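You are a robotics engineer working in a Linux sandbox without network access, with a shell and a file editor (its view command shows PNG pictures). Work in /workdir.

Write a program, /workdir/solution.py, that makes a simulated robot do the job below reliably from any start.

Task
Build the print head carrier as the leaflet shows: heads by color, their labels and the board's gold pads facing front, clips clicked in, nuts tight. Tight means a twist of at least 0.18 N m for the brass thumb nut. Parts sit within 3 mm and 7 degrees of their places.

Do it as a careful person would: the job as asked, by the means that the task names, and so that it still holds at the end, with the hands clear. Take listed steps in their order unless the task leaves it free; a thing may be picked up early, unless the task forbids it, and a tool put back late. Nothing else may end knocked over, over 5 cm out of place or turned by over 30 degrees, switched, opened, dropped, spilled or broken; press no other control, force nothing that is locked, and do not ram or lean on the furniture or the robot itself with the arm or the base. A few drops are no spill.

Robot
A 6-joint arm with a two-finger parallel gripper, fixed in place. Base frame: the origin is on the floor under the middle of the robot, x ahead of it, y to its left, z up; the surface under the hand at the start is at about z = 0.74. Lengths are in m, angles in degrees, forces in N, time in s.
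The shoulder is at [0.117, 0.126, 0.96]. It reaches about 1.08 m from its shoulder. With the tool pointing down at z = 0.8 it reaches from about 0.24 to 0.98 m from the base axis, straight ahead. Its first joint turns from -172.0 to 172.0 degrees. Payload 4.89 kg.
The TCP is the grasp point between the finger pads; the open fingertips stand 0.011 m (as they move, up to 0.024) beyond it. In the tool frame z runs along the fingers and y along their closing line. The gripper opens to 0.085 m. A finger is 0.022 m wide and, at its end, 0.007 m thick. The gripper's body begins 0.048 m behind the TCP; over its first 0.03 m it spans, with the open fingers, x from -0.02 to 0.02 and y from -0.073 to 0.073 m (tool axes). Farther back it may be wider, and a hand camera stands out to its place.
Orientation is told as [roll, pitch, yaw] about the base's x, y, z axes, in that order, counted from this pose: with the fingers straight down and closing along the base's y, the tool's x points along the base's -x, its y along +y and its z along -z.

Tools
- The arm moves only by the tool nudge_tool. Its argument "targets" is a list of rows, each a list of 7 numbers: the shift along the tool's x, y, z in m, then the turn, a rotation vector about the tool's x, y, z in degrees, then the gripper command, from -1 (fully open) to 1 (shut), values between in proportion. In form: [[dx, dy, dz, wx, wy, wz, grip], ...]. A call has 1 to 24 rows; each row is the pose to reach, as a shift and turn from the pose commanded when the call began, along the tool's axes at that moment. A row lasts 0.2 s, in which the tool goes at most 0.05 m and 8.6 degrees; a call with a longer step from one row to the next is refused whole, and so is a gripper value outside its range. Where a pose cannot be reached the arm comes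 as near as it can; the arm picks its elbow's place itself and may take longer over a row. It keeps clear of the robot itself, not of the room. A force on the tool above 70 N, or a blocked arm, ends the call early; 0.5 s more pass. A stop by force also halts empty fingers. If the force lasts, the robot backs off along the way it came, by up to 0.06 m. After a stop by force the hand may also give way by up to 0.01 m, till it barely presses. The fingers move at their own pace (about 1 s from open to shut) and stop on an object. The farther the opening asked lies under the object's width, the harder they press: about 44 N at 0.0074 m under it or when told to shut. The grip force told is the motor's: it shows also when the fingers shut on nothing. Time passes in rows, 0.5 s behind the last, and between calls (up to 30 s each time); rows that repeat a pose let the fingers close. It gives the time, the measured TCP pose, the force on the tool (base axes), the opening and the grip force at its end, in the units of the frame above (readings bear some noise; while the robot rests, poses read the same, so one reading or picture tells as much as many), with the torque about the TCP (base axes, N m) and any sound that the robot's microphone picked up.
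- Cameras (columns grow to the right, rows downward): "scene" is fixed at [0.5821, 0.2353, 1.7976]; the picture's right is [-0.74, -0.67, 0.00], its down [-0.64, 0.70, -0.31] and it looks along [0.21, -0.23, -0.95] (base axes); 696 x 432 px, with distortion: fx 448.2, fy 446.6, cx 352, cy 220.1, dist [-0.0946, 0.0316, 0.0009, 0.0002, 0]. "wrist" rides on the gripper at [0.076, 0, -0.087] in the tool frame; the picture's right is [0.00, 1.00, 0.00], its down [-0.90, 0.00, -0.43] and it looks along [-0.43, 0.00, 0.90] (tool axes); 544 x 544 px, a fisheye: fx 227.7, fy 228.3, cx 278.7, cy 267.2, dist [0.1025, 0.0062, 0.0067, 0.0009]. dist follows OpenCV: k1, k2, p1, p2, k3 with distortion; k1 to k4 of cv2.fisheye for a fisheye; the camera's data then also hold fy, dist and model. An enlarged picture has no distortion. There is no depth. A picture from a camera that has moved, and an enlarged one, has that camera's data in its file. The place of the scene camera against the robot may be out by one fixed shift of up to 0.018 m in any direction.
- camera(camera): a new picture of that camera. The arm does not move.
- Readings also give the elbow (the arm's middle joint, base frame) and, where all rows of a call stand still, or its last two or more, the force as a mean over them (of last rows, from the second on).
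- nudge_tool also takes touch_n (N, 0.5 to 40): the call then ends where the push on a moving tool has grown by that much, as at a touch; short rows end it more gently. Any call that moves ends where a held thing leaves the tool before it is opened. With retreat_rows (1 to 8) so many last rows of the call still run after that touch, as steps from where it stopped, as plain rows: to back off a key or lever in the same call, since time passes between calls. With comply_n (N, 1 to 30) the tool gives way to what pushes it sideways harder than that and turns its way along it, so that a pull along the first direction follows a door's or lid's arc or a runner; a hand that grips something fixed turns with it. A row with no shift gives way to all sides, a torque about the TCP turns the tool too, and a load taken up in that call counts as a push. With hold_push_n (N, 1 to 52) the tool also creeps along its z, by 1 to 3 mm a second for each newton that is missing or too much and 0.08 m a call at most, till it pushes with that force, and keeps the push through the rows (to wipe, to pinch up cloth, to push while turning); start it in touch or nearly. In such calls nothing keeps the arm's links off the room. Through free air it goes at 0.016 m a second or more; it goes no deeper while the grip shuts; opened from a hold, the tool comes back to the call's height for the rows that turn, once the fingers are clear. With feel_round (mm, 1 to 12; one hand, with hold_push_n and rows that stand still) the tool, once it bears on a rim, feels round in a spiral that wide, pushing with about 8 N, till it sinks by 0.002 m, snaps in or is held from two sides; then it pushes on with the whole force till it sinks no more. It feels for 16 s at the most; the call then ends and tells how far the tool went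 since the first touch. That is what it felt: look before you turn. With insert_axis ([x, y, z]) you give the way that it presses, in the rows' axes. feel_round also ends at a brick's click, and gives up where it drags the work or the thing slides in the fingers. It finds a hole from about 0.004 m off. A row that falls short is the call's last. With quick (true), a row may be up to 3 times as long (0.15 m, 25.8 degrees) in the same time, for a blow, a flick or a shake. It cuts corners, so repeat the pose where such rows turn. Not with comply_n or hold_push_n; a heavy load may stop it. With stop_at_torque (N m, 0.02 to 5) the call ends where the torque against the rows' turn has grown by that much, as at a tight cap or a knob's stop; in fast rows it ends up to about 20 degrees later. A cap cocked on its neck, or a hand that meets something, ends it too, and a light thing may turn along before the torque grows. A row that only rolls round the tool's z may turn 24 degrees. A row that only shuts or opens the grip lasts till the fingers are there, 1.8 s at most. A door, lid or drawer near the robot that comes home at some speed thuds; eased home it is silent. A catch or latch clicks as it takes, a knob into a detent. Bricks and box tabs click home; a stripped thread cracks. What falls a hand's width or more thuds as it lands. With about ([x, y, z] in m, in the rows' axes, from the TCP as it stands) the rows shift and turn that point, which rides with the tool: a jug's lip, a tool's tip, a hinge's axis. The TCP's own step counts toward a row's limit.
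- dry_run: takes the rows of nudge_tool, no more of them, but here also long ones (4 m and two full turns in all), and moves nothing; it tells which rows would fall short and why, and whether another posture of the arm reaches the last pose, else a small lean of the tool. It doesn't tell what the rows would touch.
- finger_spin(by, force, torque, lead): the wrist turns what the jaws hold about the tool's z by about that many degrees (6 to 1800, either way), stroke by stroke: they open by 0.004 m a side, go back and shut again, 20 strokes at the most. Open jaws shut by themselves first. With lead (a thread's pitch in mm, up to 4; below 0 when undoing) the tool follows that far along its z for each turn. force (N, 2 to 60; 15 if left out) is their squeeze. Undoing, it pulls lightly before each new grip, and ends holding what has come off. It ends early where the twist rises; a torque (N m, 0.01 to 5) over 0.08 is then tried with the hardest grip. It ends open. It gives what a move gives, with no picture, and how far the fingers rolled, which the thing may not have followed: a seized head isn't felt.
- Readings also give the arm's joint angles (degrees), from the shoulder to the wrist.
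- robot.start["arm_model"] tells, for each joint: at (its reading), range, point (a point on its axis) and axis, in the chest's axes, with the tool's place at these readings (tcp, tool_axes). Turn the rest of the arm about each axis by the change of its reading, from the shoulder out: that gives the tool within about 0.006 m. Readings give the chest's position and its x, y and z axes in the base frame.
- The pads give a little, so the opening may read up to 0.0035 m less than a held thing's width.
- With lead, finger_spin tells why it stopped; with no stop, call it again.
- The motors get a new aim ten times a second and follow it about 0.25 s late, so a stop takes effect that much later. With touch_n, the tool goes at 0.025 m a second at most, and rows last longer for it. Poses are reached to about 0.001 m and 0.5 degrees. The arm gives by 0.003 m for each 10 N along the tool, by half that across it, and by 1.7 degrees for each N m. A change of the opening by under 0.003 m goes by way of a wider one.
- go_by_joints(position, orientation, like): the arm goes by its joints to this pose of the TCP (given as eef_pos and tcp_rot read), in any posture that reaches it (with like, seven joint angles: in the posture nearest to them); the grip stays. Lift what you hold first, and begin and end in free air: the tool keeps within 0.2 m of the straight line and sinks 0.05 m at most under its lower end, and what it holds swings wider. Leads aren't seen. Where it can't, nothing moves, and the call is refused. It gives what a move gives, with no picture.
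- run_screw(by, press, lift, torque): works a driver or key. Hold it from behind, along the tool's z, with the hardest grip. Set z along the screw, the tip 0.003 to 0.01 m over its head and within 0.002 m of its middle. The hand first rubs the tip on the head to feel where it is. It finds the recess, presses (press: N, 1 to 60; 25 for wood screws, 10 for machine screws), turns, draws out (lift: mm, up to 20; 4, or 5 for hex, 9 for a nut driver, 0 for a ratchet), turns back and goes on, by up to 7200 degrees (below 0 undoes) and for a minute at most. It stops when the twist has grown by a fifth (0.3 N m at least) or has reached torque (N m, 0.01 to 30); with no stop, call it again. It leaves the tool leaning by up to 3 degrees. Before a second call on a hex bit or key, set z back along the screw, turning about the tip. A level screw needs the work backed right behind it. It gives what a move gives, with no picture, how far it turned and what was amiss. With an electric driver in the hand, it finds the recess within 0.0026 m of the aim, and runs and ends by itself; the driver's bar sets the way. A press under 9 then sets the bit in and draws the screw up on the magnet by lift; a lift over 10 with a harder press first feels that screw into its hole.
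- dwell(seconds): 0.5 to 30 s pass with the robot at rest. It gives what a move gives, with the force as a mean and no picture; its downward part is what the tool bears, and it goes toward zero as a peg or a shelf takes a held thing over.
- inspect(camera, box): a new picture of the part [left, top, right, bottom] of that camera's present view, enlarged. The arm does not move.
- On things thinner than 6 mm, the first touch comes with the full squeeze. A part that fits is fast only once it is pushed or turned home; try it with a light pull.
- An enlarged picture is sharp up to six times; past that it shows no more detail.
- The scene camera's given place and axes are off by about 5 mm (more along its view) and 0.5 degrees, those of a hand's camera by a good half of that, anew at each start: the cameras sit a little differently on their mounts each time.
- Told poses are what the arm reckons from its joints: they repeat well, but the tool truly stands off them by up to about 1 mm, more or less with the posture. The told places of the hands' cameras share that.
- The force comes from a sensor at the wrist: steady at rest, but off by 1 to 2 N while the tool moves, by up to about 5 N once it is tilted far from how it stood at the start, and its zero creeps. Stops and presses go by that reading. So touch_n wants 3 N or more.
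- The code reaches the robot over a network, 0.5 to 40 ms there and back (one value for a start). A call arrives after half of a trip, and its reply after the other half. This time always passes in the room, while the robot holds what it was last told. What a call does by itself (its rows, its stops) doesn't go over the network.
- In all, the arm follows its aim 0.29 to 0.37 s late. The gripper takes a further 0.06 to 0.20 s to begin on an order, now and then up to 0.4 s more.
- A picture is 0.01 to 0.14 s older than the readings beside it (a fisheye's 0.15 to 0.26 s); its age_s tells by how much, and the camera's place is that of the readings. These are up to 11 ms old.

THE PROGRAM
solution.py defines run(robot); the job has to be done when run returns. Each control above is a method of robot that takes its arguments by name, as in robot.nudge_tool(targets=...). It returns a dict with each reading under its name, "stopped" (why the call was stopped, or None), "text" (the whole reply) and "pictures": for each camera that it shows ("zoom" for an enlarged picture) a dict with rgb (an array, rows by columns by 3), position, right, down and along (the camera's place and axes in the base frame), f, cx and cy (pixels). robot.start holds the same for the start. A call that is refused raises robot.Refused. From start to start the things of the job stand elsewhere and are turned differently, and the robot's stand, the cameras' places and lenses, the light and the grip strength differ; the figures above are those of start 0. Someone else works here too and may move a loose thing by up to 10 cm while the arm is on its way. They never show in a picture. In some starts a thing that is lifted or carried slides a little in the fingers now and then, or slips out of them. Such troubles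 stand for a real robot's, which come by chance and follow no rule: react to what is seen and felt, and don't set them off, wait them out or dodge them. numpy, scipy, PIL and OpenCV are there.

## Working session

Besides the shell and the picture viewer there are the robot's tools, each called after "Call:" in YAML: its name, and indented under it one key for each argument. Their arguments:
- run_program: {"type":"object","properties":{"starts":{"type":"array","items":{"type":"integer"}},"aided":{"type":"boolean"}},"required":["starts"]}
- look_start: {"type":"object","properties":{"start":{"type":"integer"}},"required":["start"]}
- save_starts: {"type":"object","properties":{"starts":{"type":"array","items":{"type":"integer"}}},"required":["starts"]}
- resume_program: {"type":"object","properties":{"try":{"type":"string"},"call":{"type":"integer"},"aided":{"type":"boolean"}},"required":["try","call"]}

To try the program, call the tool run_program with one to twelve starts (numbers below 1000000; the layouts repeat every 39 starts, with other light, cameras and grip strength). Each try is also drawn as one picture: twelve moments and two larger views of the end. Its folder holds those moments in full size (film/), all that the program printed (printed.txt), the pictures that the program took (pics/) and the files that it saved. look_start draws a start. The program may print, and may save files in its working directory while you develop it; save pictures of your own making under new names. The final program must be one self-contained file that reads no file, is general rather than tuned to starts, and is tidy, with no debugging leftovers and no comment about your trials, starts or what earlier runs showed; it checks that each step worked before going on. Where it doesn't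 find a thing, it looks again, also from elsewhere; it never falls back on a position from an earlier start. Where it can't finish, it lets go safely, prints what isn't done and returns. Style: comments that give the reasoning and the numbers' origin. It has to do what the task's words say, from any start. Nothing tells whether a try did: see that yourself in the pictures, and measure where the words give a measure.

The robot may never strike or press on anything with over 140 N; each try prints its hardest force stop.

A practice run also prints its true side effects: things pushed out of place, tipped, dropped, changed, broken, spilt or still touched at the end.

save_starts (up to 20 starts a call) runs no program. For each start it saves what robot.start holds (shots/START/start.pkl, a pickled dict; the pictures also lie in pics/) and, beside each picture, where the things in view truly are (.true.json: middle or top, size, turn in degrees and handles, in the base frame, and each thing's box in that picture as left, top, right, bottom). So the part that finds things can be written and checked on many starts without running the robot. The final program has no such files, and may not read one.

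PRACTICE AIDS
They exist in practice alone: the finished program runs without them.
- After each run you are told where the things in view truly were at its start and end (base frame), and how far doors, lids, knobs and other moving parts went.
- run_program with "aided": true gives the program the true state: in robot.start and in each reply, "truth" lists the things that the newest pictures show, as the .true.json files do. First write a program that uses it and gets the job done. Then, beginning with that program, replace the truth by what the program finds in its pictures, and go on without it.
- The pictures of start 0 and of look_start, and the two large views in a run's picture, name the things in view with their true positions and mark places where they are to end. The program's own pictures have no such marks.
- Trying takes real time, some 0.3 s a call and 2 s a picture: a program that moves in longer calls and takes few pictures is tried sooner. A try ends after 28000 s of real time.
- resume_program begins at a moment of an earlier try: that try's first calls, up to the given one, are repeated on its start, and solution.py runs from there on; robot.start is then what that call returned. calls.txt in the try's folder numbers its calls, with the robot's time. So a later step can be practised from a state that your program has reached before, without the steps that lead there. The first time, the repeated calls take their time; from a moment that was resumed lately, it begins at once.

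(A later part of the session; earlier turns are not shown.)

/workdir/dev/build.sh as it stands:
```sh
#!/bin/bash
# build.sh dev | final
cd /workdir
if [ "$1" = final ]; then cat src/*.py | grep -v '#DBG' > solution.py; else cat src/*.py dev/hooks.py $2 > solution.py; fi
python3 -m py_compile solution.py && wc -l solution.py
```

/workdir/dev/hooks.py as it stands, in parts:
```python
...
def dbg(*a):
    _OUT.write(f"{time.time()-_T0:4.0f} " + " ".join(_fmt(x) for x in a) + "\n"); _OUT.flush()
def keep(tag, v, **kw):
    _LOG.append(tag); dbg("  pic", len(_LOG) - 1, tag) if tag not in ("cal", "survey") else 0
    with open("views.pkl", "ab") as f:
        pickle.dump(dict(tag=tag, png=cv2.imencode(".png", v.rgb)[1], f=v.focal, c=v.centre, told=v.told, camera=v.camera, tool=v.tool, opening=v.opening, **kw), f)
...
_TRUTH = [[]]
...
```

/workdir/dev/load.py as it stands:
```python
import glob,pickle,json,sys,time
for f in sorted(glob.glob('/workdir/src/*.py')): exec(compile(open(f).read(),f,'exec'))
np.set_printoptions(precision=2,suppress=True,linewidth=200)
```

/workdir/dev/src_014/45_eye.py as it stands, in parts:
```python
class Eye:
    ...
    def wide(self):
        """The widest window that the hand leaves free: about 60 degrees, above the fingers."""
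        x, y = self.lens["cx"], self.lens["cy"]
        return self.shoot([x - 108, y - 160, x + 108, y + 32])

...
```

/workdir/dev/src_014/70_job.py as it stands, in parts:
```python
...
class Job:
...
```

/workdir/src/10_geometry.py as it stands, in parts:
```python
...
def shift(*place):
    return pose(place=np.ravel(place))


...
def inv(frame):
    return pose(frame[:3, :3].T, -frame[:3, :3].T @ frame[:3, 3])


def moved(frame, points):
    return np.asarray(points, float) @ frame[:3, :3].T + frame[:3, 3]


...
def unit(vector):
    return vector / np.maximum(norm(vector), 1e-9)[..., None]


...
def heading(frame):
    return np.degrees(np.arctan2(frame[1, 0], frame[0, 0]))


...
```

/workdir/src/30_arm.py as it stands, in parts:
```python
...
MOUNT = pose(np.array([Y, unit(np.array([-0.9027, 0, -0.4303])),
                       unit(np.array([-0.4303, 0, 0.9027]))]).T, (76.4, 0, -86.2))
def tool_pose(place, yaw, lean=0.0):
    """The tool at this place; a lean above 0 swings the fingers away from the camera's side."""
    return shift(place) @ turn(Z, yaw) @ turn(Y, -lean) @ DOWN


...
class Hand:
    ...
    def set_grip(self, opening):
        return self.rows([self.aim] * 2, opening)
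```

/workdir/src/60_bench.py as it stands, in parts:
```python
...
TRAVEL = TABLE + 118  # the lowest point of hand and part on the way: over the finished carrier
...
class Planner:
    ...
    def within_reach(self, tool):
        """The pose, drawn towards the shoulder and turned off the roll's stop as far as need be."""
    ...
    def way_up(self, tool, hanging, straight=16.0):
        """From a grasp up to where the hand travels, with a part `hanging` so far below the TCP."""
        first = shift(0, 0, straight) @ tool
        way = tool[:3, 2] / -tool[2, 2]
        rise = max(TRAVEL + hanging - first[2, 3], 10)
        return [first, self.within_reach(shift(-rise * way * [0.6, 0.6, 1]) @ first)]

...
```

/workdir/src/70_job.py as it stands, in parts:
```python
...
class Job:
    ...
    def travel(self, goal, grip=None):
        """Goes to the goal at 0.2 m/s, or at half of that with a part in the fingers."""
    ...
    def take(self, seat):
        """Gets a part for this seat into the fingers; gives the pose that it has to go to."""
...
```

```bash
cd /workdir; cat src/60_bench.py
```

```text
# ---------------------------------------------------------------------------
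# What stands on the bench, and where that leaves room for the hand
# ---------------------------------------------------------------------------

TRAVEL = TABLE + 118  # the lowest point of hand and part on the way: over the finished carrier


class Bench:
    """The carrier with what is fitted so far, the loose parts, and the fixed things around."""

    def __init__(self, carrier):
        self.carrier, self.fitted, self.parts = carrier, [], []
        self.fixtures = [(CARRIER, carrier)]
        self.upset = False  # once something has fallen, parts may lie any way up

    def rests(self, kind):
        return kind.rests if self.upset else kind.rests[:1]

    def wanted(self, kind):
        return sum(seat.kind is kind and seat not in self.fitted for seat in SEATS)

    def missing(self):
        kinds = dict.fromkeys(seat.kind for seat in SEATS)
        return [k for k in kinds if sum(part.kind is k for part in self.parts) < self.wanted(k)]

    def standing(self):
        """Shapes and poses of all that isn't loose."""
        return self.fixtures + [(seat.kind.shape, self.carrier @ seat.frame) for seat in self.fitted]

    def obstacles(self, *but):
        return Solid.join([shape.at(frame) for shape, frame in self.standing()]
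                          + [part.solid for part in self.parts if part not in but]
                          + [Solid.of([WALL], self.carrier)])

    def open_pixels(self, view):
        """The pixels of a view in which a loose part can show."""
        pixels = np.dstack(np.meshgrid(*(np.arange(n) for n in view.rgb.shape[1::-1])))
        x, y, _ = moved(inv(self.carrier), view.on_plane(pixels, TABLE)).transpose(2, 0, 1)
        taken = sum(view.cover(shape, frame) for shape, frame in self.standing())
        taken += view.cover(Shape.of(hand_boxes(view.opening)[:4]), view.camera @ inv(MOUNT))
        return (taken == 0) & (x > BENCH[0]) & (x < BENCH[1]) & (y > BENCH[2]) & (y < BENCH[3])

    def update(self, views):
        """Takes in what the views show of the loose parts; gives the parts seen in them.

        Sightings are taken best first, as long as they don't overlap. What was seen earlier
        counts for less than a good new sighting, and less still if it should have shown now.
        """
        fresh, kinds = [], dict.fromkeys(seat.kind for seat in SEATS if seat not in self.fitted)
        for view in views:
            allowed = self.open_pixels(view)
            # Kinds of a vague colour come last, when what is plainly something else is ruled out.
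            for kind in sorted(kinds, key=lambda k: (k is FELT) + (k.colour in ("felt", "black", "bronze"))):
                for part in spot_parts(view, kind, self.rests(kind), allowed):
                    if part.merit > 0.35:
                        fresh.append(part)
                    if part.merit > 0.75:
                        allowed = allowed & (view.cover(part.rest.shape, part.frame) == 0)
        for part in self.parts:
            shown = any(v.inside(v.project(moved(part.frame, part.rest.shape.points))).all() for v in views)
            part.merit = min(part.merit, 0.5 if shown else 0.68)
        sightings, self.parts = sorted(fresh + self.parts, key=lambda p: -p.merit), []
        for part in sightings:
            if (sum(p.kind is part.kind for p in self.parts) < self.wanted(part.kind)
                    and part.solid.gap(self.obstacles()) > -3):
                self.parts.append(part)
        return [part for part in self.parts if part in fresh]


class Grasp:
    """The tool's pose in a part's frame as it takes it and as it then holds it."""

    def __init__(self, taking, holding, width, cost):
        self.taking, self.holding, self.width, self.cost = taking, holding, width, cost


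class Load:
    """A part in the fingers, with its pose in the tool frame and the way up it was taken."""

    def __init__(self, kind, rest, held, width):
        self.kind, self.shape, self.rest, self.held, self.width = kind, kind.shape, rest, held, width

    @property
    def points(self):
        return moved(self.held, self.shape.points)

    @property
    def hanging(self):
        return max(30, self.points[:, 2].max())


def grasps(kind, rest, tips, leans, tilts=(0,), offsets=(0,)):
    """Ways to take a resting part with the lowest corner of the pads `tips` over its underside.

    A lean turns the tool about the closing line, so the pads still lie flat on the part; it
    gains reach. A tilt leans it across that line, and the part rocks over as the pads close.
    """
    floor = moved(rest.frame, kind.shape.points)[:, 2].min()
    round_part = kind is NUT and rest.tipped != 1
    pad = np.array(list(itertools.product(range(-10, 11, 2), [0], range(-1, -37, -2))))  # 4 mm2 each
    for yaw in kind.turns if round_part else (0, 180, 90, 270):
        box = moved(rest.frame if round_part else turn(Z, -yaw) @ rest.frame, corners(kind.hold))
        middle, (length, width, _), top = box.mean(0), np.ptp(box, axis=0), box[:, 2].max()
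        height = (floor + tips + min(top, floor + tips + 30)) / 2
        ends = (length / 2 - 14, 14 - length / 2) if length > 50 else ()
        for lean, along in itertools.product(leans, (*offsets, *ends)) if width < 60 else ():
            sine, cosine = abs(np.sin(np.radians(lean))), np.cos(np.radians(lean))
            grip = shift(middle[0] + along, middle[1], height)
            for tilt in tilts:
                # The pads are 22 mm wide; a tilt lowers one of them, as they stand 12 mm open.
                depth = (height - floor - tips - 11 * sine - abs(np.radians(tilt)) * (width / 2 + 9)) / cosine
                tip = turn(Y, -lean) @ DOWN @ shift(0, 0, depth)
                area = 4 * (abs(moved(grip @ tip, pad) - middle) <= np.ptp(box, axis=0) / 2).all(1).sum()
                if area >= 40:
                    frame, tool = inv(rest.frame) @ turn(Z, yaw) @ grip, tip @ shift(0, 0, -fingertip(width))
                    cost = (abs(lean) / 5 + abs(tilt) + 400 / area + 5 * (along in ends)
                            + 3 * (yaw % 180 != 0 and not round_part))
                    yield Grasp(frame @ turn(X, tilt) @ tool, frame @ tool, width, cost)


class Planner:
    """Finds poses and ways that the arm reaches and that keep it clear of everything."""

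    def __init__(self, arm, bench):
        self.arm, self.bench = arm, bench

    def room(self, tool, opening, obstacles, load=None):
        """The least gap between the arm's end and the obstacles; below 0 also if out of reach."""
        if self.arm.spare(tool) < 3:
            return -100.0
        solids = [Solid.of(hand_boxes(opening), tool), self.arm.links(tool)]
        if load:
            solids.append(load.shape.at(tool @ load.held))
        solid = Solid.join(solids)
        return min(solid.gap(obstacles, 12), 3 * (solid.lowest() - TABLE))

    def within_reach(self, tool):
        """The pose, drawn towards the shoulder and turned off the roll's stop as far as need be."""
        inward = unit((self.arm.base - tool[:3, 3]) * [1, 1, 0])
        for _ in range(60):
            roll = self.arm.roll(tool)
            if abs(roll) > self.arm.roll_limit - 0.5:
                tool = tool @ turn(Z, -np.sign(roll))
            elif -100 < self.arm.spare(tool) < 6:
                tool = shift(4 * inward) @ tool
            else:
                break
        return tool

    def way_up(self, tool, hanging, straight=16.0):
        """From a grasp up to where the hand travels, with a part `hanging` so far below the TCP."""
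        first = shift(0, 0, straight) @ tool
        way = tool[:3, 2] / -tool[2, 2]
        rise = max(TRAVEL + hanging - first[2, 3], 10)
        return [first, self.within_reach(shift(-rise * way * [0.6, 0.6, 1]) @ first)]

    def way_room(self, stations, opening, obstacles, load=None, step=25.0):
        poses = [p for a, b in zip(stations, stations[1:]) for p in self.arm.between(a, b, step, 20)]
        least = np.inf
        for tool in poses:
            least = min(least, self.room(tool, opening, obstacles, load))
            if least < 0:
                break
        return least

    def grasp_room(self, tool, width, obstacles):
        """The room at a grasp and on the way to it, and the opening to come with."""
        best = (self.room(tool, width, obstacles), width + 6)
        if best[0] > 0:
            way = [tool, tool] + self.way_up(tool, 30)
            best = max((min(best[0], self.way_room(way, width + extra, obstacles), extra / 2 - 1),
                        width + extra) for extra in (7, 14))
        return best

    def detour(self, start, goal, load):
        """A station by which a load goes round things rather than over them, lest it fall on one."""
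        obstacles, radius = self.bench.obstacles(), max(load.shape.size[:2]) / 2 + 12
        a, b = (moved(tool @ load.held, load.shape.middle) for tool in (start, goal))
        best = (np.inf,)
        for x, y in itertools.product(range(-200, 201, 40), repeat=2):
            via = (a + b) / 2 + [x, y, 0]
            cost = sum(norm(via - end) * (1 + 8 * obstacles.beneath(np.linspace(end, via, 20), radius).mean())
                       for end in (a, b))
            best = min(best, (cost, x, y))
        way = self.arm.between(start, goal, norm(goal[:3, 3] - start[:3, 3]) / 39.5 + 1e-6, 360)
        return self.within_reach(shift(*best[1:], 0) @ way[len(way) // 2])

    def route(self, start, goal, opening, load=None):
        """Stations from start to goal: straight if that is clear, else nearer to the robot and higher."""
        obstacles, best = self.bench.obstacles(), (-np.inf, [goal])
        inward = [unit((self.bench.carrier[:3, 3] - [250, 0, 0] - p[:3, 3]) * [1, 1, 0]) for p in (start, goal)]
        ways = [[self.detour(start, goal, load)], []] if load else [[]]
        ways += [[self.within_reach(shift(back * way + up * Z) @ p) for p, way in zip((start, goal), inward)]
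                 for back, up in ((0, 40), (60, 30), (120, 60), (200, 80))]
        for way in ways:
            room = self.way_room([start, *way, goal], opening, obstacles, load, 40)
            if room > best[0] + 1:
                best = (room, [*way, goal])
            if room > 8:
                break
        return best[1]

    def look_pose(self, part, now, tried=()):
        """A pose from which the camera sees two sides of the part, aslant and unhidden."""
        obstacles, others = self.bench.obstacles(), self.bench.obstacles(part)
        points, options = moved(part.frame, part.rest.shape.points), []
        for yaw, lean in itertools.product(range(0, 360, 15), (0, 10, 20, 30)):
            axes = tool_pose((0, 0, 0), yaw, lean)
            sight = (axes @ MOUNT)[:3, :3] @ unit(np.array([0, -0.07, 1]))  # just above the fingers
            eye = part.middle - sight * (TRAVEL + 105 - part.middle[2]) / -sight[2]
            tool = shift(eye - (axes @ MOUNT)[:3, 3]) @ axes
            if self.arm.spare(tool) < 6:
                continue
            facing = abs(sight @ part.spot[:3, :2])
            cost = (-100 * min(*facing, 0.25) + lean / 6 + abs(self.arm.roll(tool) - self.arm.roll(now)) / 40
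                    + sum(max(0, 20 - apart(tool, other)[1] / 4) for other in tried))
            options.append((cost, len(options), tool, eye))
        best = None
        for cost, _, tool, eye in sorted(options)[:40]:
            cost += 60 * others.hides(eye, points).mean()
            if (best is None or cost < best[0]) and self.room(tool, FULL_OPENING, obstacles) > 8:
                best = (cost, tool)
        return best[1] if best else now

    def backdrop(self, tool, load):
        """A pose near this one in which the camera sees the held part against the bare bench."""
        obstacles, best = self.bench.obstacles(), None
        eye = moved(tool, MOUNT[:3, 3])
        grown = corners(np.c_[load.shape.low - 4, load.shape.high + 4].ravel())
        rays = moved(tool @ load.held, (grown[:, None] + grown[None]).reshape(-1, 3) / 2) - eye
        behind = eye + rays * (TABLE - eye[2]) / rays[:, 2:]
        for x, y in itertools.product(range(-160, 161, 40), range(-280, 1, 40)):
            way = self.bench.carrier[:3, :2] @ [x, y]
            cost = (norm(way) + 1500 * obstacles.hides(eye + way, behind + way).mean()
                    + 150 * obstacles.beneath(eye + rays + way, 8).mean())
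            if ((best is None or cost < best[0])
                    and self.room(shift(way) @ tool, load.width, obstacles, load) > 8):
                best = (cost, shift(way) @ tool)
        return best[1] if best else tool

    def direct(self, part, seat, *ignored):
        """The best grasp that serves both on the bench and at the seat: (grasp, opening, goal)."""
        if part.rest.tipped:
            return None
        if part.kind is BOARD:  # it can't be set down and taken anew, so any grasp has to do
            leans, tilts = (0, 10, -10, 20, -20, 30, -30), range(-24, 25, 3)
        else:
            leans, tilts = (0,) if part.kind is NUT else (0, 8, -8, 15, -15), (0,)
        obstacles, best = self.bench.obstacles(part, *ignored), None
        for grasp in sorted(grasps(part.kind, part.rest, part.kind.tips[0], leans, tilts), key=lambda g: g.cost):
            if best and grasp.cost > best[0]:
                break
            room, opening = self.grasp_room(part.frame @ grasp.taking, grasp.width, obstacles)
            for yaw in part.kind.turns if room > 1.5 else ():
                goal = self.bench.carrier @ seat.frame @ turn(Z, yaw)
                tool = goal @ grasp.holding
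                # The fingers that spin a nut have to stay clear of the cover's grip.
                if part.kind is NUT and abs(tool[:3, 1] @ self.bench.carrier[:3, 1]) < 0.95:
                    continue
                there = self.way_room([tool, tool] + self.way_up(tool, 60, seat.entry + 8), grasp.width + 6,
                                      obstacles)
                cost = grasp.cost + 2 * max(0, 5 - room) + max(0, 3 - there) + abs(self.arm.roll(tool)) / 90
                if there > 0.5 and (best is None or cost < best[0]):
                    best = (cost, grasp, opening, goal)
        return best and best[1:]

    def free_spots(self, shape, near, obstacles):
        """Places well within reach and with room all round, the nearest first."""
        radius, spots = max(shape.size) / 2 + 30, []
        for x, y in itertools.product(range(-400, 301, 35), range(-320, 41, 35)):
            place = moved(self.bench.carrier, [x, y, 0])
            if 430 < norm((place - self.arm.base)[:2]) < 830:
                room = Solid.of([centred(2 * radius, 2 * radius, 0, 60)], shift(place)).gap(obstacles, 40)
                if room > 0:
                    spots.append((norm(place - near) - 6 * room, *place[:2]))
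        return [spot[1:] for spot in sorted(spots)]

    def place_for(self, rest, holding, width, spots, obstacles):
        """The first of the spots, with a yaw, at which the hand has room to set a part down."""
        for spot, yaw in itertools.product(spots, (0, 90, -90, 180)):
            frame = on_table(*spot, heading(self.bench.carrier) + yaw) @ rest.frame
            if self.grasp_room(frame @ holding, width, obstacles)[0] > 2:
                return frame
        return None

    def restage(self, part, *ignored):
        """How to move a part to a free spot: (grasp, opening, its new pose, how it then rests).

        A toppled part is righted on the way by a quarter turn about the closing line: the tool
        takes it leaning one way and sets it down leaning the other.
        """
        kind, obstacles = part.kind, self.bench.obstacles(part, *ignored)
        spots = self.free_spots(kind.shape, part.middle, obstacles)[:12:3]
        rests = [r for r in kind.rests if r.tipped == part.rest.tipped - 1] + [part.rest]
        for rest in rests if kind is not BOARD else ():
            if rest is part.rest:
                ways = range(-50, 51, 10), (0, 8, -8, 14, -14, 20, -20), (0,)
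            else:
                ways = (35, -35, 45, -45, 55, -55, 63, -63), (0,), range(-9, 10, 3)
            lowest = 3 if part.rest.tipped == 1 else kind.tips[1]
            options = [g for extra in (0, 5) for g in grasps(kind, part.rest, lowest + extra, *ways)]
            takeable = []
            for grasp in sorted(options, key=lambda g: g.cost):
                hand = Solid.of(hand_boxes(grasp.width + 2), rest.frame @ grasp.holding)
                if (abs((rest.frame @ grasp.holding)[2, 1]) > 0.01 or hand.lowest() < 1.5
                        or hand.gap(kind.shape.at(rest.frame)) < 0):
                    continue
                tool = part.frame @ grasp.taking
                room, opening = self.grasp_room(tool, grasp.width, obstacles)
                if room > 1.2:
                    cost = grasp.cost + 2 * max(0, 5 - room) + abs(self.arm.roll(tool)) / 90
                    takeable.append((cost, len(takeable), grasp, opening))
                if len(takeable) > 12:
                    break
            for _, _, grasp, opening in sorted(takeable):
                frame = self.place_for(rest, grasp.holding, grasp.width, spots, obstacles)
                if frame is not None:
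                    return grasp, opening, frame, rest
        return None

    def blocker(self, part, seat):
        """The neighbour to move out of the way of a part that can't be taken."""
        near = sorted((p for p in self.bench.parts if p is not part), key=lambda p: norm(p.middle - part.middle))
        movable = [p for p in near[:5] if norm(p.middle - part.middle) < 200 and self.restage(p)]
        return next((p for p in movable if self.direct(part, seat, p) or self.restage(part, p)),
                    movable[0] if movable else None)
```

```bash
cd /workdir; cat src/70_job.py; cat dev/hooks.py dev/quick.py; cat dev/hv.py
```

```text
# ---------------------------------------------------------------------------
# The job
# ---------------------------------------------------------------------------

THREAD = 6.0  # the turns from the stud's tip down to the cover, at a pitch of 1 mm
# Where to try when a part meets its pocket's rim; a chamfer takes in about 0.7 mm.
SEARCH = [(0, 0)] + [(size * x, size * y) for size, ways in (
    (0.7, 4), (1.5, 8), (2.8, 4)) for x, y in (
    (0, -1), (0, 1), (1, 0), (-1, 0), (0.8, -0.8), (-0.8, 0.8), (0.8, 0.8), (-0.8, -0.8))[:ways]]


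class Setback(Exception):
    """A step didn't work, but it can be tried anew."""


class Impasse(Exception):
    """There is no way to go on."""


class Job:
    def __init__(self, robot):
        self.robot, self.hand = robot, Hand(robot)
        self.arm, self.eye = self.hand.arm, Eye(self.hand)
        self.bench = self.plan = self.load = None

    # ----- Moving

    def travel(self, goal, grip=None):
        """Goes to the goal at 0.2 m/s, or at half of that with a part in the fingers."""
        stations = self.plan.route(self.hand.aim, goal, max(grip or 0, self.hand.opening), self.load)
        arrived = self.hand.go(*stations, step=21 if self.load else 42, grip=grip)
        dbg("travel stopped", self.hand.reply["stopped"], self.hand.measured[:3, 3]) if not arrived else 0  #DBG
        self.check_hold()
        if not arrived:
            self.rise()
            raise Setback("the arm was stopped on its way")

    def feel_to(self, *stations, step=5.0, force=6.0):
        """Goes slowly through the stations; tells whether it got there without a touch."""
        arrived = self.hand.go(*stations, step=step, touch_n=force)
        self.check_hold()
        return arrived

    def rise(self, straight=16.0):
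        """Goes straight up by so much, then on to the height for travel."""
        low, high = self.plan.way_up(self.hand.aim, self.load.hanging if self.load else 30, straight)
        for station, step in ((low, 8), (high, 21 if self.load else 42)):
            self.hand.go(station, step=step)
            self.check_hold()

    # ----- Looking

    def find_carrier(self):
        """Looks for the carrier from above the bench, then measures it from all round."""
        for x, y in ((660, 90), (560, 90), (740, 90), (660, 250), (660, -70)):
            self.hand.go(tool_pose((x, y, TABLE + 310), 0, 14))
            carrier = spot_carrier(self.eye.wide())
            if carrier is None:
                continue
            views = []
            # Far-apart places pin down the carrier's yaw, far-apart yaws the camera's mount.
            for yaw, x, y in ((0, -70, -30), (-75, -50, 20), (-150, -50, -20), (0, 70, -30),
                              (75, 50, 20), (150, 50, -20)):
                tool = tool_pose(moved(carrier, [x, y, 150]), heading(carrier) + 90 + yaw)
                if self.arm.spare(tool) > 5 and self.hand.go(tool):
                    views.append(self.eye.at(moved(carrier, corners((-100, 100, -75, 75, 7, DECK))), 0))
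                    keep("cal", views[-1])  #DBG
            carrier, error, support = calibrate(views, carrier)
            if support > 0.6 and len(views) > 3:
                self.eye.error, self.bench = error, Bench(carrier)
                self.plan = Planner(self.arm, self.bench)
                dbg("carrier", carrier[:2, 3], heading(carrier))  #DBG
                return
        raise Impasse("the carrier wasn't found")

    def survey(self, offset=0):
        """Overlapping wide views of the whole bench, from high enough to clear the leaflet."""
        views = []
        for y, lean, xs in ((-170, 0, (380, 130, -130, -380)), (20, 10, (-400, -200, 0, 200, 380))):
            for x in xs:
                place = moved(self.bench.carrier, [min(x + offset, 380), y - abs(offset), 310])
                tool = tool_pose(place, np.degrees(np.arctan2(place[1], place[0])) / 2, lean)
                self.travel(self.plan.within_reach(tool), FULL_OPENING)
                views.append(self.eye.wide())
                keep("survey", views[-1])  #DBG
        if len(self.bench.fixtures) == 1:
            leaflet = spot_leaflet(views, self.bench.carrier)
            if leaflet is not None:
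                self.bench.fixtures.append((LEAFLET, leaflet @ LEAFLET_LEAN))
        self.bench.update(views)
        dbg("survey missing", [k.name for k in self.bench.missing()])  #DBG

    def examine(self, kind, near=None):
        """A part of this kind, seen close up just now, with its sides told apart."""
        offsets, tried, last, trust = [0, 60, -60], [], None, 0.0
        for attempt in range(12):
            known = [part for part in self.bench.parts if part.kind is kind]
            if not known:
                if not offsets:
                    break
                self.survey(offsets.pop(0))
                self.bench.upset |= kind in self.bench.missing()
                continue
            part = min(known, key=lambda p: norm(p.middle - self.arm.base) - 1000 * p.merit
                       if near is None else norm(p.middle - near))
            tried.append(self.plan.look_pose(part, self.hand.aim, tried))
            self.travel(tried[-1], FULL_OPENING)
            view = self.eye.at(part.middle + corners(centred(110, 110, -10, 10)), 0)
            keep("look " + kind.name, view)  #DBG
            seen = [p for p in self.bench.update([view]) if p.kind is kind and p.merit > 0.65 - 0.05 * attempt]
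            dbg("examine", kind.name, [(p.merit, p.rest.tipped, against_truth(self, p)) for p in seen])  #DBG
            if not seen:  # it may have been moved, or have fallen a little way off
                self.bench.update([self.eye.at(part.middle + corners(centred(240, 240, 0, 0)), 0)])
                if part in self.bench.parts and (attempt % 2 or part.merit < 0.45):
                    self.bench.parts.remove(part)
                continue
            sighting = min(seen, key=lambda p: norm(p.middle - part.middle))
            part, lead = sighting.oriented(view, self.bench.rests(kind))
            self.bench.parts[self.bench.parts.index(sighting)] = part
            # A narrow lead wants a second look from elsewhere; looks that agree add up.
            trust = lead + (trust if last and kind.alike(last.frame, part.frame) else -trust)
            if trust > 0.33 - 0.03 * attempt:
                return part
            last = part
        raise Impasse(f"the {kind.name} wasn't found")

    def look_in_hand(self, standing):
        view = self.eye.at(moved(self.hand.aim, self.load.points), 22)
        keep("A" if standing else "B", view, held=self.load.held, mount=self.eye.mount, kind=self.load.kind.name)  #DBG
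        held, support = spot_held(view, self.eye.mount, self.load, standing)
        if support > 0.55:
            self.load.held = held

    def sight_seat(self, goal):
        """The goal as the camera sees it from here, so that the arm's own error drops out."""
        view = self.eye.at(moved(goal, self.load.shape.points), 35)
        keep("seat", view, held=self.load.held, goal=goal, mount=self.eye.mount, carrier=self.bench.carrier, n=len(self.bench.fitted), kind=self.load.kind.name)  #DBG
        world = inv(view.camera)
        around = Solid.join([view.hand, self.load.shape.at(inv(self.eye.mount) @ self.load.held)] + [
            seat.kind.shape.at(world @ self.bench.carrier @ seat.frame) for seat in self.bench.fitted])
        offset, support = fit(CARRIER, [view], lambda v, _: world @ shift(v) @ self.bench.carrier,
                              [0.4, 0.4, 0.3], [1, 0.7, 0.5], [around], 1)
        dbg("seat", offset, support, "told-aim", untwist(inv(self.hand.aim) @ view.told @ inv(MOUNT)))  #DBG
        return shift(offset) @ goal

    # ----- Handling

    def check_hold(self):
        """Raises a setback if the fingers have lost their part, and notes where to look for it."""
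        load = self.load
        if not load:
            return
        if "left the tool" in (self.hand.reply["stopped"] or ""):
            self.hand.rows([self.hand.aim] * 3)  # time for empty fingers to shut
        if self.hand.opening < max(1.0, load.width - 4):
            dbg("LOST", load.kind.name, self.hand.measured[:3, 3], self.hand.heard)  #DBG
            frame = self.hand.measured @ load.held @ inv(load.rest.frame)
            self.bench.parts.append(Part(load.kind, load.rest, on_table(*frame[:2, 3], heading(frame)), 0.1))
            self.load, self.bench.upset = None, True
            self.rise()
            raise Setback(f"the {load.kind.name} slipped out of the fingers")

    def pick(self, part, grasp, opening):
        tool, name = part.frame @ grasp.taking, part.kind.name
        load = Load(part.kind, part.rest, inv(grasp.holding), grasp.width)
        low, high = self.plan.way_up(tool, load.hanging)
        self.travel(high, opening)
        if not self.feel_to(low, tool):
            dbg("touch on way to grasp", self.hand.reply["stopped"], self.hand.measured[:3, 3] - tool[:3, 3])  #DBG
            self.hand.go(high)
            raise Setback(f"something was in the way of the {name}")
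        self.hand.set_grip(0)
        dbg("gripped", grasp.width, self.hand.opening, self.hand.reply["grasp_force"], untwist(inv(tool) @ self.hand.measured))  #DBG
        if not max(0.5, grasp.width - 3.5) < self.hand.opening < grasp.width + 1.8:
            self.hand.set_grip(opening)
            self.rise()
            raise Setback(f"the fingers missed the {name}")
        self.bench.parts.remove(part)
        if part.rest is BOARD.rests[0]:
            self.bench.fixtures.append((STAND, part.frame))
        # The pads centre the part; along them it stays where it stood.
        load.held[[0, 2], 3] += (inv(self.hand.measured) @ tool)[[0, 2], 3]
        self.load = load
        self.look_in_hand(standing=True)
        self.rise()

    def let_go(self, spare, straight=16.0):
        self.hand.set_grip(self.load.width + spare)
        self.load = None
        self.rise(straight)

    def set_down(self, frame, rest):
        load = self.load
        tool = frame @ inv(load.held)
        low, high = self.plan.way_up(tool, load.hanging)
        self.travel(high)
        if self.feel_to(low, shift(0, 0, 4) @ tool):
            self.feel_to(shift(0, 0, -3) @ tool, step=1.0, force=4)
        dbg("set down", untwist(inv(tool) @ self.hand.measured), self.hand.force, self.hand.reply["stopped"])  #DBG
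        self.let_go(10)
        self.bench.parts.append(Part(load.kind, rest, frame @ inv(rest.frame)))

    def put_aside(self):
        """Sets down what is still in the fingers, at a free spot."""
        self.rise()
        load, obstacles = self.load, self.bench.obstacles()
        rest = load.rest
        if rest is BOARD.rests[0]:  # without its stand it will fall flat
            rest, self.bench.upset = Rest(np.eye(4), BOARD.shape, rest.colours), True
        spots = self.plan.free_spots(load.shape, self.hand.aim[:3, 3], obstacles)
        frame = self.plan.place_for(rest, inv(load.held), load.width, spots, obstacles)
        if frame is None:
            raise Impasse(f"there is no room to set the {load.kind.name} down")
        self.set_down(frame, rest)

    def take(self, seat):
        """Gets a part for this seat into the fingers; gives the pose that it has to go to."""
        for _ in range(6):
            part = self.examine(seat.kind)
            direct = self.plan.direct(part, seat)
            if direct:
                grasp, opening, goal = direct
                dbg("direct", grasp.cost, opening)  #DBG
                self.pick(part, grasp, opening)
                return goal
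            move = self.plan.restage(part)
            if not move:
                neighbour = self.plan.blocker(part, seat)
                dbg("blocker", neighbour and neighbour.kind.name)  #DBG
                part = neighbour and self.examine(neighbour.kind, neighbour.middle)
                move = part and self.plan.restage(part)
            if not move:
                break
            grasp, opening, frame, rest = move
            dbg("restage", grasp.cost, opening, frame[:2, 3], part.rest.tipped, rest.tipped)  #DBG
            self.pick(part, grasp, opening)
            self.set_down(frame, rest)
        raise Setback(f"no way was found to take the {seat.kind.name}")

    # ----- Fitting

    def height_over(self, goal):
        return (self.hand.measured @ self.load.held)[2, 3] - goal[2, 3]

    def state(self, tag, goal):  #DBG
        dbg(tag, "off", moved(inv(self.bench.carrier), (self.hand.measured @ self.load.held)[:3, 3]) - moved(inv(self.bench.carrier), goal[:3, 3]), "F", self.hand.force, self.hand.reply["torque"], self.hand.opening, self.hand.reply["stopped"], self.hand.heard)  #DBG

    def on_stud(self):
        """Whether the nut has caught on its stud: it then holds against a nudge with some 5 N."""
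        aim, before = self.hand.aim, self.hand.force
        self.hand.go(aim @ shift(0, 2, 0), step=1)
        held = (before - self.hand.force) @ aim[:3, 1]
        dbg("on stud", held)  #DBG
        self.hand.go(aim, step=1)
        return held > 2.5

    def find_way_in(self, seat, goal, offsets):
        """Lowers the part at each offset in turn; gives the tool's pose at the seat once it goes in."""
        height = seat.entry + 1.5
        for x, y in offsets:
            tool = shift(self.bench.carrier[:3, :2] @ [x, y + seat.bias]) @ goal @ inv(self.load.held)
            self.hand.go(shift(0, 0, max(0, height + 2.5 - self.height_over(goal))) @ self.hand.aim,
                         shift(0, 0, height + 2.5) @ tool)
            self.feel_to(*(shift(0, 0, z) @ tool for z in (max(height - 7, 3), 3, -4)), step=1.3, force=8)
            height = self.height_over(goal)
            self.state(f"down {x} {y}", goal)  #DBG
            if self.on_stud() if seat.kind is NUT else height < 3.5 or "snap" in self.hand.heard:
                return tool
        return None

    def click_in(self, tool):
        """Pushes till the catch clicks; one that was silent has to bear a light pull."""
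        for depth, force in ((6, 16), (11, 28)):
            self.feel_to(shift(0, 0, -depth) @ tool, step=1.3, force=force)
            self.state("pushed", tool @ self.load.held)  #DBG
            if "snap" in self.hand.heard:
                return True
        self.hand.go(tool, step=2)
        resting = self.hand.force[2]
        self.hand.go(shift(0, 0, 3) @ tool, step=1)
        self.state("pulled", tool @ self.load.held)  #DBG
        if self.hand.force[2] > min(resting, 0) - 4:
            return False
        self.feel_to(shift(0, 0, -4) @ tool, step=1.3, force=16)
        return True

    def tighten(self):
        """Spins the nut down its stud; tells whether the twist rose past the 0.18 N m asked for."""
        turned = 0.0
        for _ in range(8):
            reply = self.hand.note(self.robot.finger_spin(by=1800, lead=1.0, torque=0.2))
            turned += reply["fingers rolled"]
            dbg("spun", turned, reply["stopped"], self.hand.measured[:3, 3])  #DBG
            # A twist that rises well before the thread's end is a snag, not the seat.
            if "rose to the torque" in (reply["stopped"] or "") and turned > 0.8 * 360 * THREAD:
                # Some more for a margin; a weak grip slips before that, which does no harm.
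                self.hand.note(self.robot.finger_spin(by=240, lead=1.0, torque=0.3))
                dbg("margin", self.hand.reply["fingers rolled"], self.hand.reply["stopped"])  #DBG
                return True
        return False

    def insert(self, seat, goal, offsets):
        """Brings the held part home and lets go of it; tells whether it went in."""
        load = self.load

        def approach():
            return self.plan.way_up(goal @ inv(load.held), load.hanging, seat.entry + 4)

        self.travel(self.plan.backdrop(approach()[1], load))
        self.look_in_hand(standing=False)
        low, high = approach()
        self.travel(high)
        self.feel_to(low)
        self.hand.heard = ""
        tool = self.find_way_in(seat, self.sight_seat(goal), offsets)
        if tool is None:
            self.rise(seat.entry)
            return False
        if seat.clicks and not self.click_in(tool):
            self.rise(seat.entry + 4)
            raise Setback(f"the {load.kind.name} didn't click in")
        tight = seat.kind is not NUT or self.tighten()
        self.let_go(12 if seat.kind is NUT else 6)
        if not tight:
            raise Impasse("the nut didn't tighten")
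        self.bench.fitted.append(seat)
        keep("done", self.eye.at(moved(goal, load.shape.points), 25), goal=goal, n=len(self.bench.fitted), carrier=self.bench.carrier, kind=load.kind.name)  #DBG
        return True

    def fit(self, seat):
        for _ in range(8):
            try:
                if self.load:
                    self.put_aside()
                goal = self.take(seat)
                # A part that doesn't go in may have slid in the fingers: measure it once more.
                if self.insert(seat, goal, SEARCH[:9]) or self.insert(seat, goal, SEARCH):
                    return
                raise Setback(f"the {seat.kind.name} didn't go in")
            except Setback as setback:
                print(f"Trying again: {setback}.")
                dbg("SETBACK", setback)  #DBG
        raise Impasse(f"the {seat.kind.name} couldn't be fitted")

    def withdraw(self):
        """Leaves the hand empty and clear of the work."""
        if self.load:
            self.put_aside()
        self.travel(tool_pose(moved(self.bench.carrier, [0, -220, 280]), 0), FULL_OPENING)


def run(robot):
    job, done = Job(robot), 0
    try:
        job.find_carrier()
        job.survey()
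        for seat in SEATS:
            dbg("=====", seat.kind.name, job.hand.reply["t"])  #DBG
            job.fit(seat)
            done += 1
    except (Setback, Impasse, robot.Refused) as trouble:
        print(f"Stopped: {trouble}. Not done: {', '.join(seat.kind.name for seat in SEATS[done:])}.")
    try:
        if job.bench:
            job.withdraw()
    except (Setback, Impasse, robot.Refused) as trouble:
        print(f"The hand couldn't withdraw: {trouble}.")


import pickle, time, re
np.set_printoptions(precision=2, suppress=True, linewidth=250, legacy="1.25")
_LOG, _OUT, _T0 = [], open("dbg.txt", "w"), time.time()
def _fmt(a):
    if isinstance(a, (float, np.floating)): return f"{a:.2f}"
    if isinstance(a, (list, tuple)): return "[" + " ".join(_fmt(x) for x in a) + "]"
    return re.sub(r" +", " ", str(a))
def dbg(*a):
    _OUT.write(f"{time.time()-_T0:4.0f} " + " ".join(_fmt(x) for x in a) + "\n"); _OUT.flush()
def keep(tag, v, **kw):
    _LOG.append(tag); dbg("  pic", len(_LOG) - 1, tag) if tag not in ("cal", "survey") else 0
    with open("views.pkl", "ab") as f:
        pickle.dump(dict(tag=tag, png=cv2.imencode(".png", v.rgb)[1], f=v.focal, c=v.centre, told=v.told, camera=v.camera, tool=v.tool, opening=v.opening, **kw), f)
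def said(r):
    return {k: v for k, v in r.items() if k not in ("t", "eef_pos", "tcp_rot", "contact_force", "torque", "opening", "grasp_force", "joint angles", "elbow", "chest position", "chest axes", "stopped", "text", "pictures", "truth", "arm_model") and v}
_TRUTH = [[]]
def against_truth(job, p):
    c = [t for t in _TRUTH[0] if t["name"] == p.kind.name]
    if not c: return ""
    t = min(c, key=lambda t: norm(1000 * np.array(t["centre"]) - p.middle))
    return np.r_[p.middle - 1000 * np.array(t["centre"]), (heading(p.frame) - t["yaw"] + 180) % 360 - 180, t["tilt"]]
class _Spy:
    def __init__(s, robot): s.r, s.start, s.Refused, s.n = robot, robot.start, robot.Refused, 0
    def __getattr__(s, name):
        def call(**kw):
            r = getattr(s.r, name)(**kw); s.n += 1
            if r.get("truth") and r.get("pictures"): _TRUTH[0] = r["truth"]
            return r
        return call
_run = run
def run(robot):
    import traceback
    try: _run(_Spy(robot))
    except Exception: dbg("CRASH", traceback.format_exc())
SEATS[:] = [SEATS[0], SEATS[6], SEATS[10], SEATS[11]]
exec(open('dev/data.py').read())
def dbg(*a): pass
def views(run):
    out=[]
    with open(f'runs/{run}/views.pkl','rb') as f:
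        while True:
            try: l=pickle.load(f)
            except EOFError: break
            l['rgb']=cv2.imdecode(l['png'],1); out.append(l)
    return out
def mv(l):
    v=mkview(l); v.camera=l['camera']; return v
CAL=pickle.load(open('dev/cal14.pkl','rb'))
def mv14(run,l):
    v=mkview(l,CAL[run][1]); return v
def crop(v,pts,pad=12,size=400,im=None):
    px=v.project(pts); c=(px.max(0)+px.min(0))/2; h=np.ptp(px,axis=0).max()/2+pad; k=size/2/h
    M=np.float32([[k,0,size/2-k*c[0]],[0,k,size/2-k*c[1]]])
    if im is None: im=(255*(v.rgb/255.)**0.7).astype(np.uint8)[...,::-1].copy()
    return cv2.warpAffine(im,M,(size,size),flags=cv2.INTER_CUBIC),M
def over(v,shape,frame,pad=12,size=400,col=(0,255,0),lines=True):
    im,M=crop(v,moved(frame,shape.points),pad,size)
    if lines:
        e,o=shape.seen_from(moved(inv(frame),v.eye))
        for a,b in v.project(moved(frame,e))@M[:,:2].T+M[:,2]:
            cv2.line(im,tuple(int(x*8) for x in a),tuple(int(x*8) for x in b),col,1,cv2.LINE_AA,3)
    return im
```

```bash
cd /workdir; ls runs | tail -22; cut -c1-170 runs/021_start18/dbg.txt | head -50; grep -n "left the tool" runs/021_start18/calls.txt | head; head -5 runs/021_start18/calls.txt | cut -c1-200; cat dev/data.py; tail -12 dev/hv.py
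```

```text
014_start2
014_start3
014_start4
014_start6
014_start9
015_start8
016_start6
017_start6
018_start6
019_start11
019_start15
020_start15
021_start10
021_start13
021_start14
021_start15
021_start16
021_start17
021_start18
021_start19
021_start4
021_start8
  38 calibrate [-3. 0.57 -0.09 2.52 -1.64 2.15 0.14 0.01 0.1 ] 0.91 [[ 0.01 0.1 -0.07 -0.12 0.1 -0.02]
 [-0.08 0.08 -0.15 0.09 -0.1 0.16]
 [-0.06 0.14 -0.06 0.18 0.1 -0.29]]
  38 carrier [809.03 115.43] -90.12
  53 bias [0.39 0.32 0.06] [ 0.16 0.39 -0.04]
 134 survey missing []
 134 ===== rod bearing 45.20
 148  pic 15 look rod bearing
 151 examine rod bearing [[0.91 0 [-0.04 0.4 0. -0.78 0. ]]]
 151 oriented [[0 0.91 0.47] [0 0.50 0.04]]
 151 direct 2.22 34.00
 162 gripped 20.00 19.80 27.00 [ 0.32 -0.16 0.26 0.1 0.1 0.11]
 163  pic 16 A
 163 in hand A [-0.2 0. -0.01 -0.01 0.04 0.03] 1.00
 172  pic 17 B
 173 in hand B [-0.01 0.02 0.07 -0.01 0. -0. ] 1.00
 183 bias [0.01 0.51 0. ] [ 0.25 0.46 -0.04]
 183  pic 18 seat
 183 seat [-0.09 0.3 -0.2 ] 0.73 told-aim [-0.13 -0.03 0.17 -0.07 -0.01 -0.23]
 188 down 0 0 off [0.21 0.23 0.04] F [-0.1 -0.6 0.3] [0.08 -0.08 -0.02] 19.80 stopped in row 16: the force on the tool changed by as much as was asked; the commanded pose
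 194  pic 19 done
 194 ===== oil felt 107.00
 197  pic 20 look oil felt
 199 examine oil felt [[0.91 0 [ -0.04 0.02 0. -179.86 0. ]]]
 199 oriented [[0 0.91 0.56]]
 199 direct 2.86 34.00
 206 gripped 20.00 19.80 26.20 [ 0.41 -0.41 0.34 -0.1 0.1 0.34]
 208  pic 21 A
 208 in hand A [ 0.32 0.1 0.04 -0.03 0.03 0.02] 0.98
 222  pic 22 B
 222 in hand B [-0.17 -0.06 -0.02 0.02 -0.02 -0.02] 0.98
 231  pic 23 seat
 231 seat [ 0.12 -0.22 -0.08] 0.13 told-aim [ 0.02 0.38 0.27 0.03 0.13 -0.19]
 234 down 0 0 off [0.04 0.37 7.95] F [-0.1 -0.8 0.2] [0.14 0.00 -0.01] 19.80 stopped in row 9: the force on the tool changed by as much as was asked; the commanded pose n
 238 down 0 -1.3 off [ 0.39 -0.75 7.95] F [ 0.9 -0.1 0.4] [0.10 -0.01 -0.02] 19.80 stopped in row 7: the force on the tool changed by as much as was asked; the commanded 
 241 down 0 1.3 off [0.28 1.15 8.55] F [-0.4 -0.5 -0.1] [0.06 0.01 -0.01] 19.80 stopped in row 7: the force on the tool changed by as much as was asked; the commanded pos
 245 down 1.5 0 off [1.74 0.25 9.15] F [ 0.4 -0.6 0.1] [0.08 0.02 -0.02] 19.80 stopped in row 7: the force on the tool changed by as much as was asked; the commanded pose
 248 down -1.5 0 off [-1.1 0.52 8.05] F [ 0.2 -1.3 0.1] [0.04 -0.07 -0.02] 19.80 stopped in row 8: the force on the tool changed by as much as was asked; the commanded po
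 256  pic 24 B
 256 in hand B [-0.04 -0.03 0.07 0.01 -0.02 -0.02] 0.99
 265  pic 25 seat
 265 seat [ 0.14 -0.09 -0.07] 0.13 told-aim [-0.25 0.28 -0.06 -0.01 -0.02 0.02]
 270 down 0 0 off [0.22 0.37 0.08] F [ 0.1 -0.4 0.6] [0.05 -0.04 -0.02] 19.80 stopped in row 16: the force on the tool changed by as much as was asked; the commanded pose
 275  pic 26 done
 275 ===== rod bearing 179.80
 278  pic 27 look rod bearing
 280 examine rod bearing [[0.94 0 [ -0.13 -0.11 0. 179.6 0. ]]]
 280 oriented [[0 0.94 0.50] [0 0.61 0.19]]
 280 direct 2.22 34.00
 289 gripped 20.00 19.80 26.90 [-0.03 -0.25 0.13 0.2 0.1 0.02]
1 1.7 s nudge_tool
2 1.7 s inspect
3 4.1 s nudge_tool
4 4.2 s inspect
5 7.1 s nudge_tool
exec(open('dev/load.py').read())
KINDS={s.kind.name:s.kind for s in SEATS}
def mkview(l,E=np.eye(4)):
    t=l['told'];v=View(dict(rgb=l['rgb'],f=l['f'],cx=l['c'][0],cy=l['c'][1],right=t[:3,0],down=t[:3,1],along=t[:3,2],position=t[:3,3]/1000),l['tool'],l.get('opening',85));v.camera=v.told@E;return v
def truth(s):
    th={}
    for c in('scene','wrist'):
        for t in json.load(open(f'shots/{s%39}/pics/000_{c}.true.json'))['things']: th[(t['name'],tuple(t['centre']))]=t
    return [(KINDS[t['name']],shift(t['centre'][0]*1000,t['centre'][1]*1000,t['foot_top_z'][0]*1000)@turn(Z,t['yaw'])) for t in th.values()]
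def draw(view,shape,frame,col=(0,255,0),im=None):
    if im is None: im=(255*(view.rgb/255.)**0.7).astype(np.uint8)[...,::-1].copy()
    e,o=shape.seen_from(moved(inv(frame),view.eye))
    for a,b in view.project(moved(frame,e)):
        cv2.line(im,tuple(int(x) for x in np.clip(a,-999,2000)*8),tuple(int(x) for x in np.clip(b,-999,2000)*8),col,1,cv2.LINE_AA,3)
    return im
def sheet(ims,n,size=None,name='dev/m.png'):
    if size: ims=[cv2.resize(i,(size,size),interpolation=cv2.INTER_AREA) for i in ims]
    ims=list(ims)
    while len(ims)%n: ims.append(ims[0]*0)
    cv2.imwrite(name,np.vstack([np.hstack(ims[k:k+n]) for k in range(0,len(ims),n)]))
def crop(v,pts,pad=12,size=400,im=None):
    px=v.project(pts); c=(px.max(0)+px.min(0))/2; h=np.ptp(px,axis=0).max()/2+pad; k=size/2/h
    M=np.float32([[k,0,size/2-k*c[0]],[0,k,size/2-k*c[1]]])
    if im is None: im=(255*(v.rgb/255.)**0.7).astype(np.uint8)[...,::-1].copy()
    return cv2.warpAffine(im,M,(size,size),flags=cv2.INTER_CUBIC),M
def over(v,shape,frame,pad=12,size=400,col=(0,255,0),lines=True):
    im,M=crop(v,moved(frame,shape.points),pad,size)
    if lines:
        e,o=shape.seen_from(moved(inv(frame),v.eye))
        for a,b in v.project(moved(frame,e))@M[:,:2].T+M[:,2]:
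            cv2.line(im,tuple(int(x*8) for x in a),tuple(int(x*8) for x in b),col,1,cv2.LINE_AA,3)
    return im
```

```bash
cd /workdir; cut -c1-150 runs/021_start18/dbg.txt | sed -n 51,80p; sed -n 75,120p runs/021_start18/calls.txt | tr '\n' ';'; echo; grep -h LOST runs/02*/dbg.txt runs/01*/dbg.txt | cut -c1-100
```

```text
 291 bias [0.32 0.45 0.1 ] [ 0.25 0.43 -0.01]
 291  pic 28 A
 291 in hand A [ 0.2 0.03 -0.04 0. 0.11 -0.01] 1.00
 302  pic 29 B
 303 in hand B [-0.08 0.03 0.03 -0.03 -0.06 0.03] 1.00
 305 travel stopped stopped in row 9: the held thing left the tool; the commanded pose is now the measured one [833.16 86.92 892.17]
 307 LOST rod bearing [833.16 86.92 892.27] 
 310 SETBACK the rod bearing slipped out of the fingers
 313  pic 30 look rod bearing
 319 examine rod bearing []
 355 bias [ 0.01 0.37 -0.21] [ 0.27 0.41 -0.03]
 422 survey missing [rod bearing]
 460 bias [ 0.3 0.3 -0.17] [ 0.3 0.42 -0.04]
 507 survey missing [rod bearing]
 543 bias [ 0.26 0.51 -0.39] [ 0.3 0.43 -0.04]
 586 survey missing [rod bearing]
75 151.8 s nudge_tool;76 153.8 s nudge_tool;77 155.1 s nudge_tool;78 157.3 s nudge_tool;79 158.6 s nudge_tool;80 160.3 s nudge_tool;81 163.3 s nudge_tool;82 163.4 s inspect;83 166.1 s nudge_tool;84 170.4 s nudge_tool;85 170.4 s inspect;86 171.8 s nudge_tool;87 175.7 s nudge_tool;88 177.1 s nudge_tool;89 178.6 s nudge_tool;90 179.8 s nudge_tool;91 179.8 s inspect;92 182.3 s nudge_tool;93 182.3 s inspect;94 188.5 s nudge_tool;95 193.4 s nudge_tool;96 195.2 s nudge_tool;97 196.7 s nudge_tool;98 196.8 s inspect;99 198.3 s nudge_tool;100 200.2 s nudge_tool;101 205.1 s nudge_tool;102 205.1 s inspect;103 208.2 s nudge_tool;104 209.6 s nudge_tool;105 211.0 s nudge_tool;106 212.1 s nudge_tool;107 214.4 s nudge_tool;108 214.4 s inspect;109 217.7 s inspect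;110 226.5 s nudge_tool;111 226.5 s inspect;112 228.7 s nudge_tool;113 228.7 s inspect;114 231.0 s nudge_tool;115 231.0 s inspect;116 233.3 s nudge_tool;117 233.3 s inspect;118 235.1 s nudge_tool;119 235.1 s inspect;120 237.0 s nudge_tool;
 400 LOST brass thumb nut [757.37 256.5 887.97] thud
 440 LOST brass thumb nut [771.38 509.3 888.29] thudthud
1051 LOST belt anchor [665.2 17.58 893.29] thud
1138 LOST black print head [775.36 269.93 928.34] thud
 346 LOST bearing cover [551.23 351.1 889.78] thud
1087 LOST contact board [570.31 222.23 924.99] snapthud
 307 LOST rod bearing [833.16 86.92 892.27] 
 277 LOST rod bearing [590.76 375.88 892.7 ] thud
 302 LOST rod bearing [709.33 48.27 892.69] thud
 929 LOST belt anchor [856.34 -37.71 893.02] thud
 158 LOST rod bearing [739.41 -54.24 894.77] 
 438 LOST brass thumb nut [625.39 131.11 889.09] thud
1418 LOST cyan print head [ 678.26 -156.8 927.8 ] snap
1477 LOST cyan print head [605.36 37.21 927.6 ] snapthud
1241 LOST yellow print head [824.83 -54.44 927.77] snapthud
```

```bash
cd /workdir; python3 -c "
import json
t=json.load(open('shots/3/pics/000_scene.true.json'))
print(t.keys()); print(t['things'][0]); print([x['name'] for x in t['things']])"
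cat > dev/drop1.py <<'EOF'
# experiment: drop parts over the carrier, photograph from four sides
_rng = np.random.default_rng(int(time.time()*1000) % 100000)
def _fit(self, seat):
    try:
        goal = self.take(seat)
        load = self.load
        high = self.plan.way_up(goal @ inv(load.held), load.hanging, seat.entry + 4)[1]
        high = shift(*_rng.uniform(-22, 22, 2), 0) @ high
        self.travel(high)
        self.hand.set_grip(85); self.load = None
        mid = moved(self.bench.carrier, [0, 0, 30])
        for yaw in (-135, -45, 45, 135):
            axes = tool_pose((0, 0, 0), heading(self.bench.carrier) + 90 + yaw, 5)
            sight = (axes @ MOUNT)[:3, :3] @ unit(np.array([0, -0.12, 1]))
            eye = mid - sight * (TRAVEL + 135 - mid[2]) / -sight[2]
            tool = self.plan.within_reach(shift(eye - (axes @ MOUNT)[:3, 3]) @ axes)
            self.travel(tool, 85)
            v = self.eye.wide()
            keep("drop", v, kind=seat.kind.name, truth=_TRUTH[0], carrier=self.bench.carrier, at=high[:3, 3], n=len(self.bench.fitted))
        c = [t for t in _TRUTH[0] if t["name"] == seat.kind.name]
        dbg("DROPPED", seat.kind.name, [(moved(inv(self.bench.carrier), 1000*np.array(t["centre"])), t["tilt"]) for t in c])
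        self.bench.wanted = lambda kind, old=self.bench.wanted, k=seat.kind: old(kind) - (kind is k)
    except Setback as s:
        dbg("SETBACK", s)
Job.fit = _fit
EOF
dev/build.sh dev dev/drop1.py
```

```text
dict_keys(['time_s', 'things'])
{'name': 'rod bearing', 'centre': [0.839, 0.35, 0.75], 'size': [0.018, 0.02, 0.02], 'yaw': -31.0, 'tilt': 0, 'foot_top_z': [0.74, 0.76], 'box': [229, 285, 240, 295]}
['rod bearing', 'rod bearing', 'oil felt', 'bearing cover', 'contact board', 'brass thumb nut', 'brass thumb nut', 'encoder fork', 'line sensor', 'cable clamp', 'belt anchor', 'black print head', 'cyan print head', 'magenta print head', 'yellow print head', 'latch bar']
1759 solution.py
```

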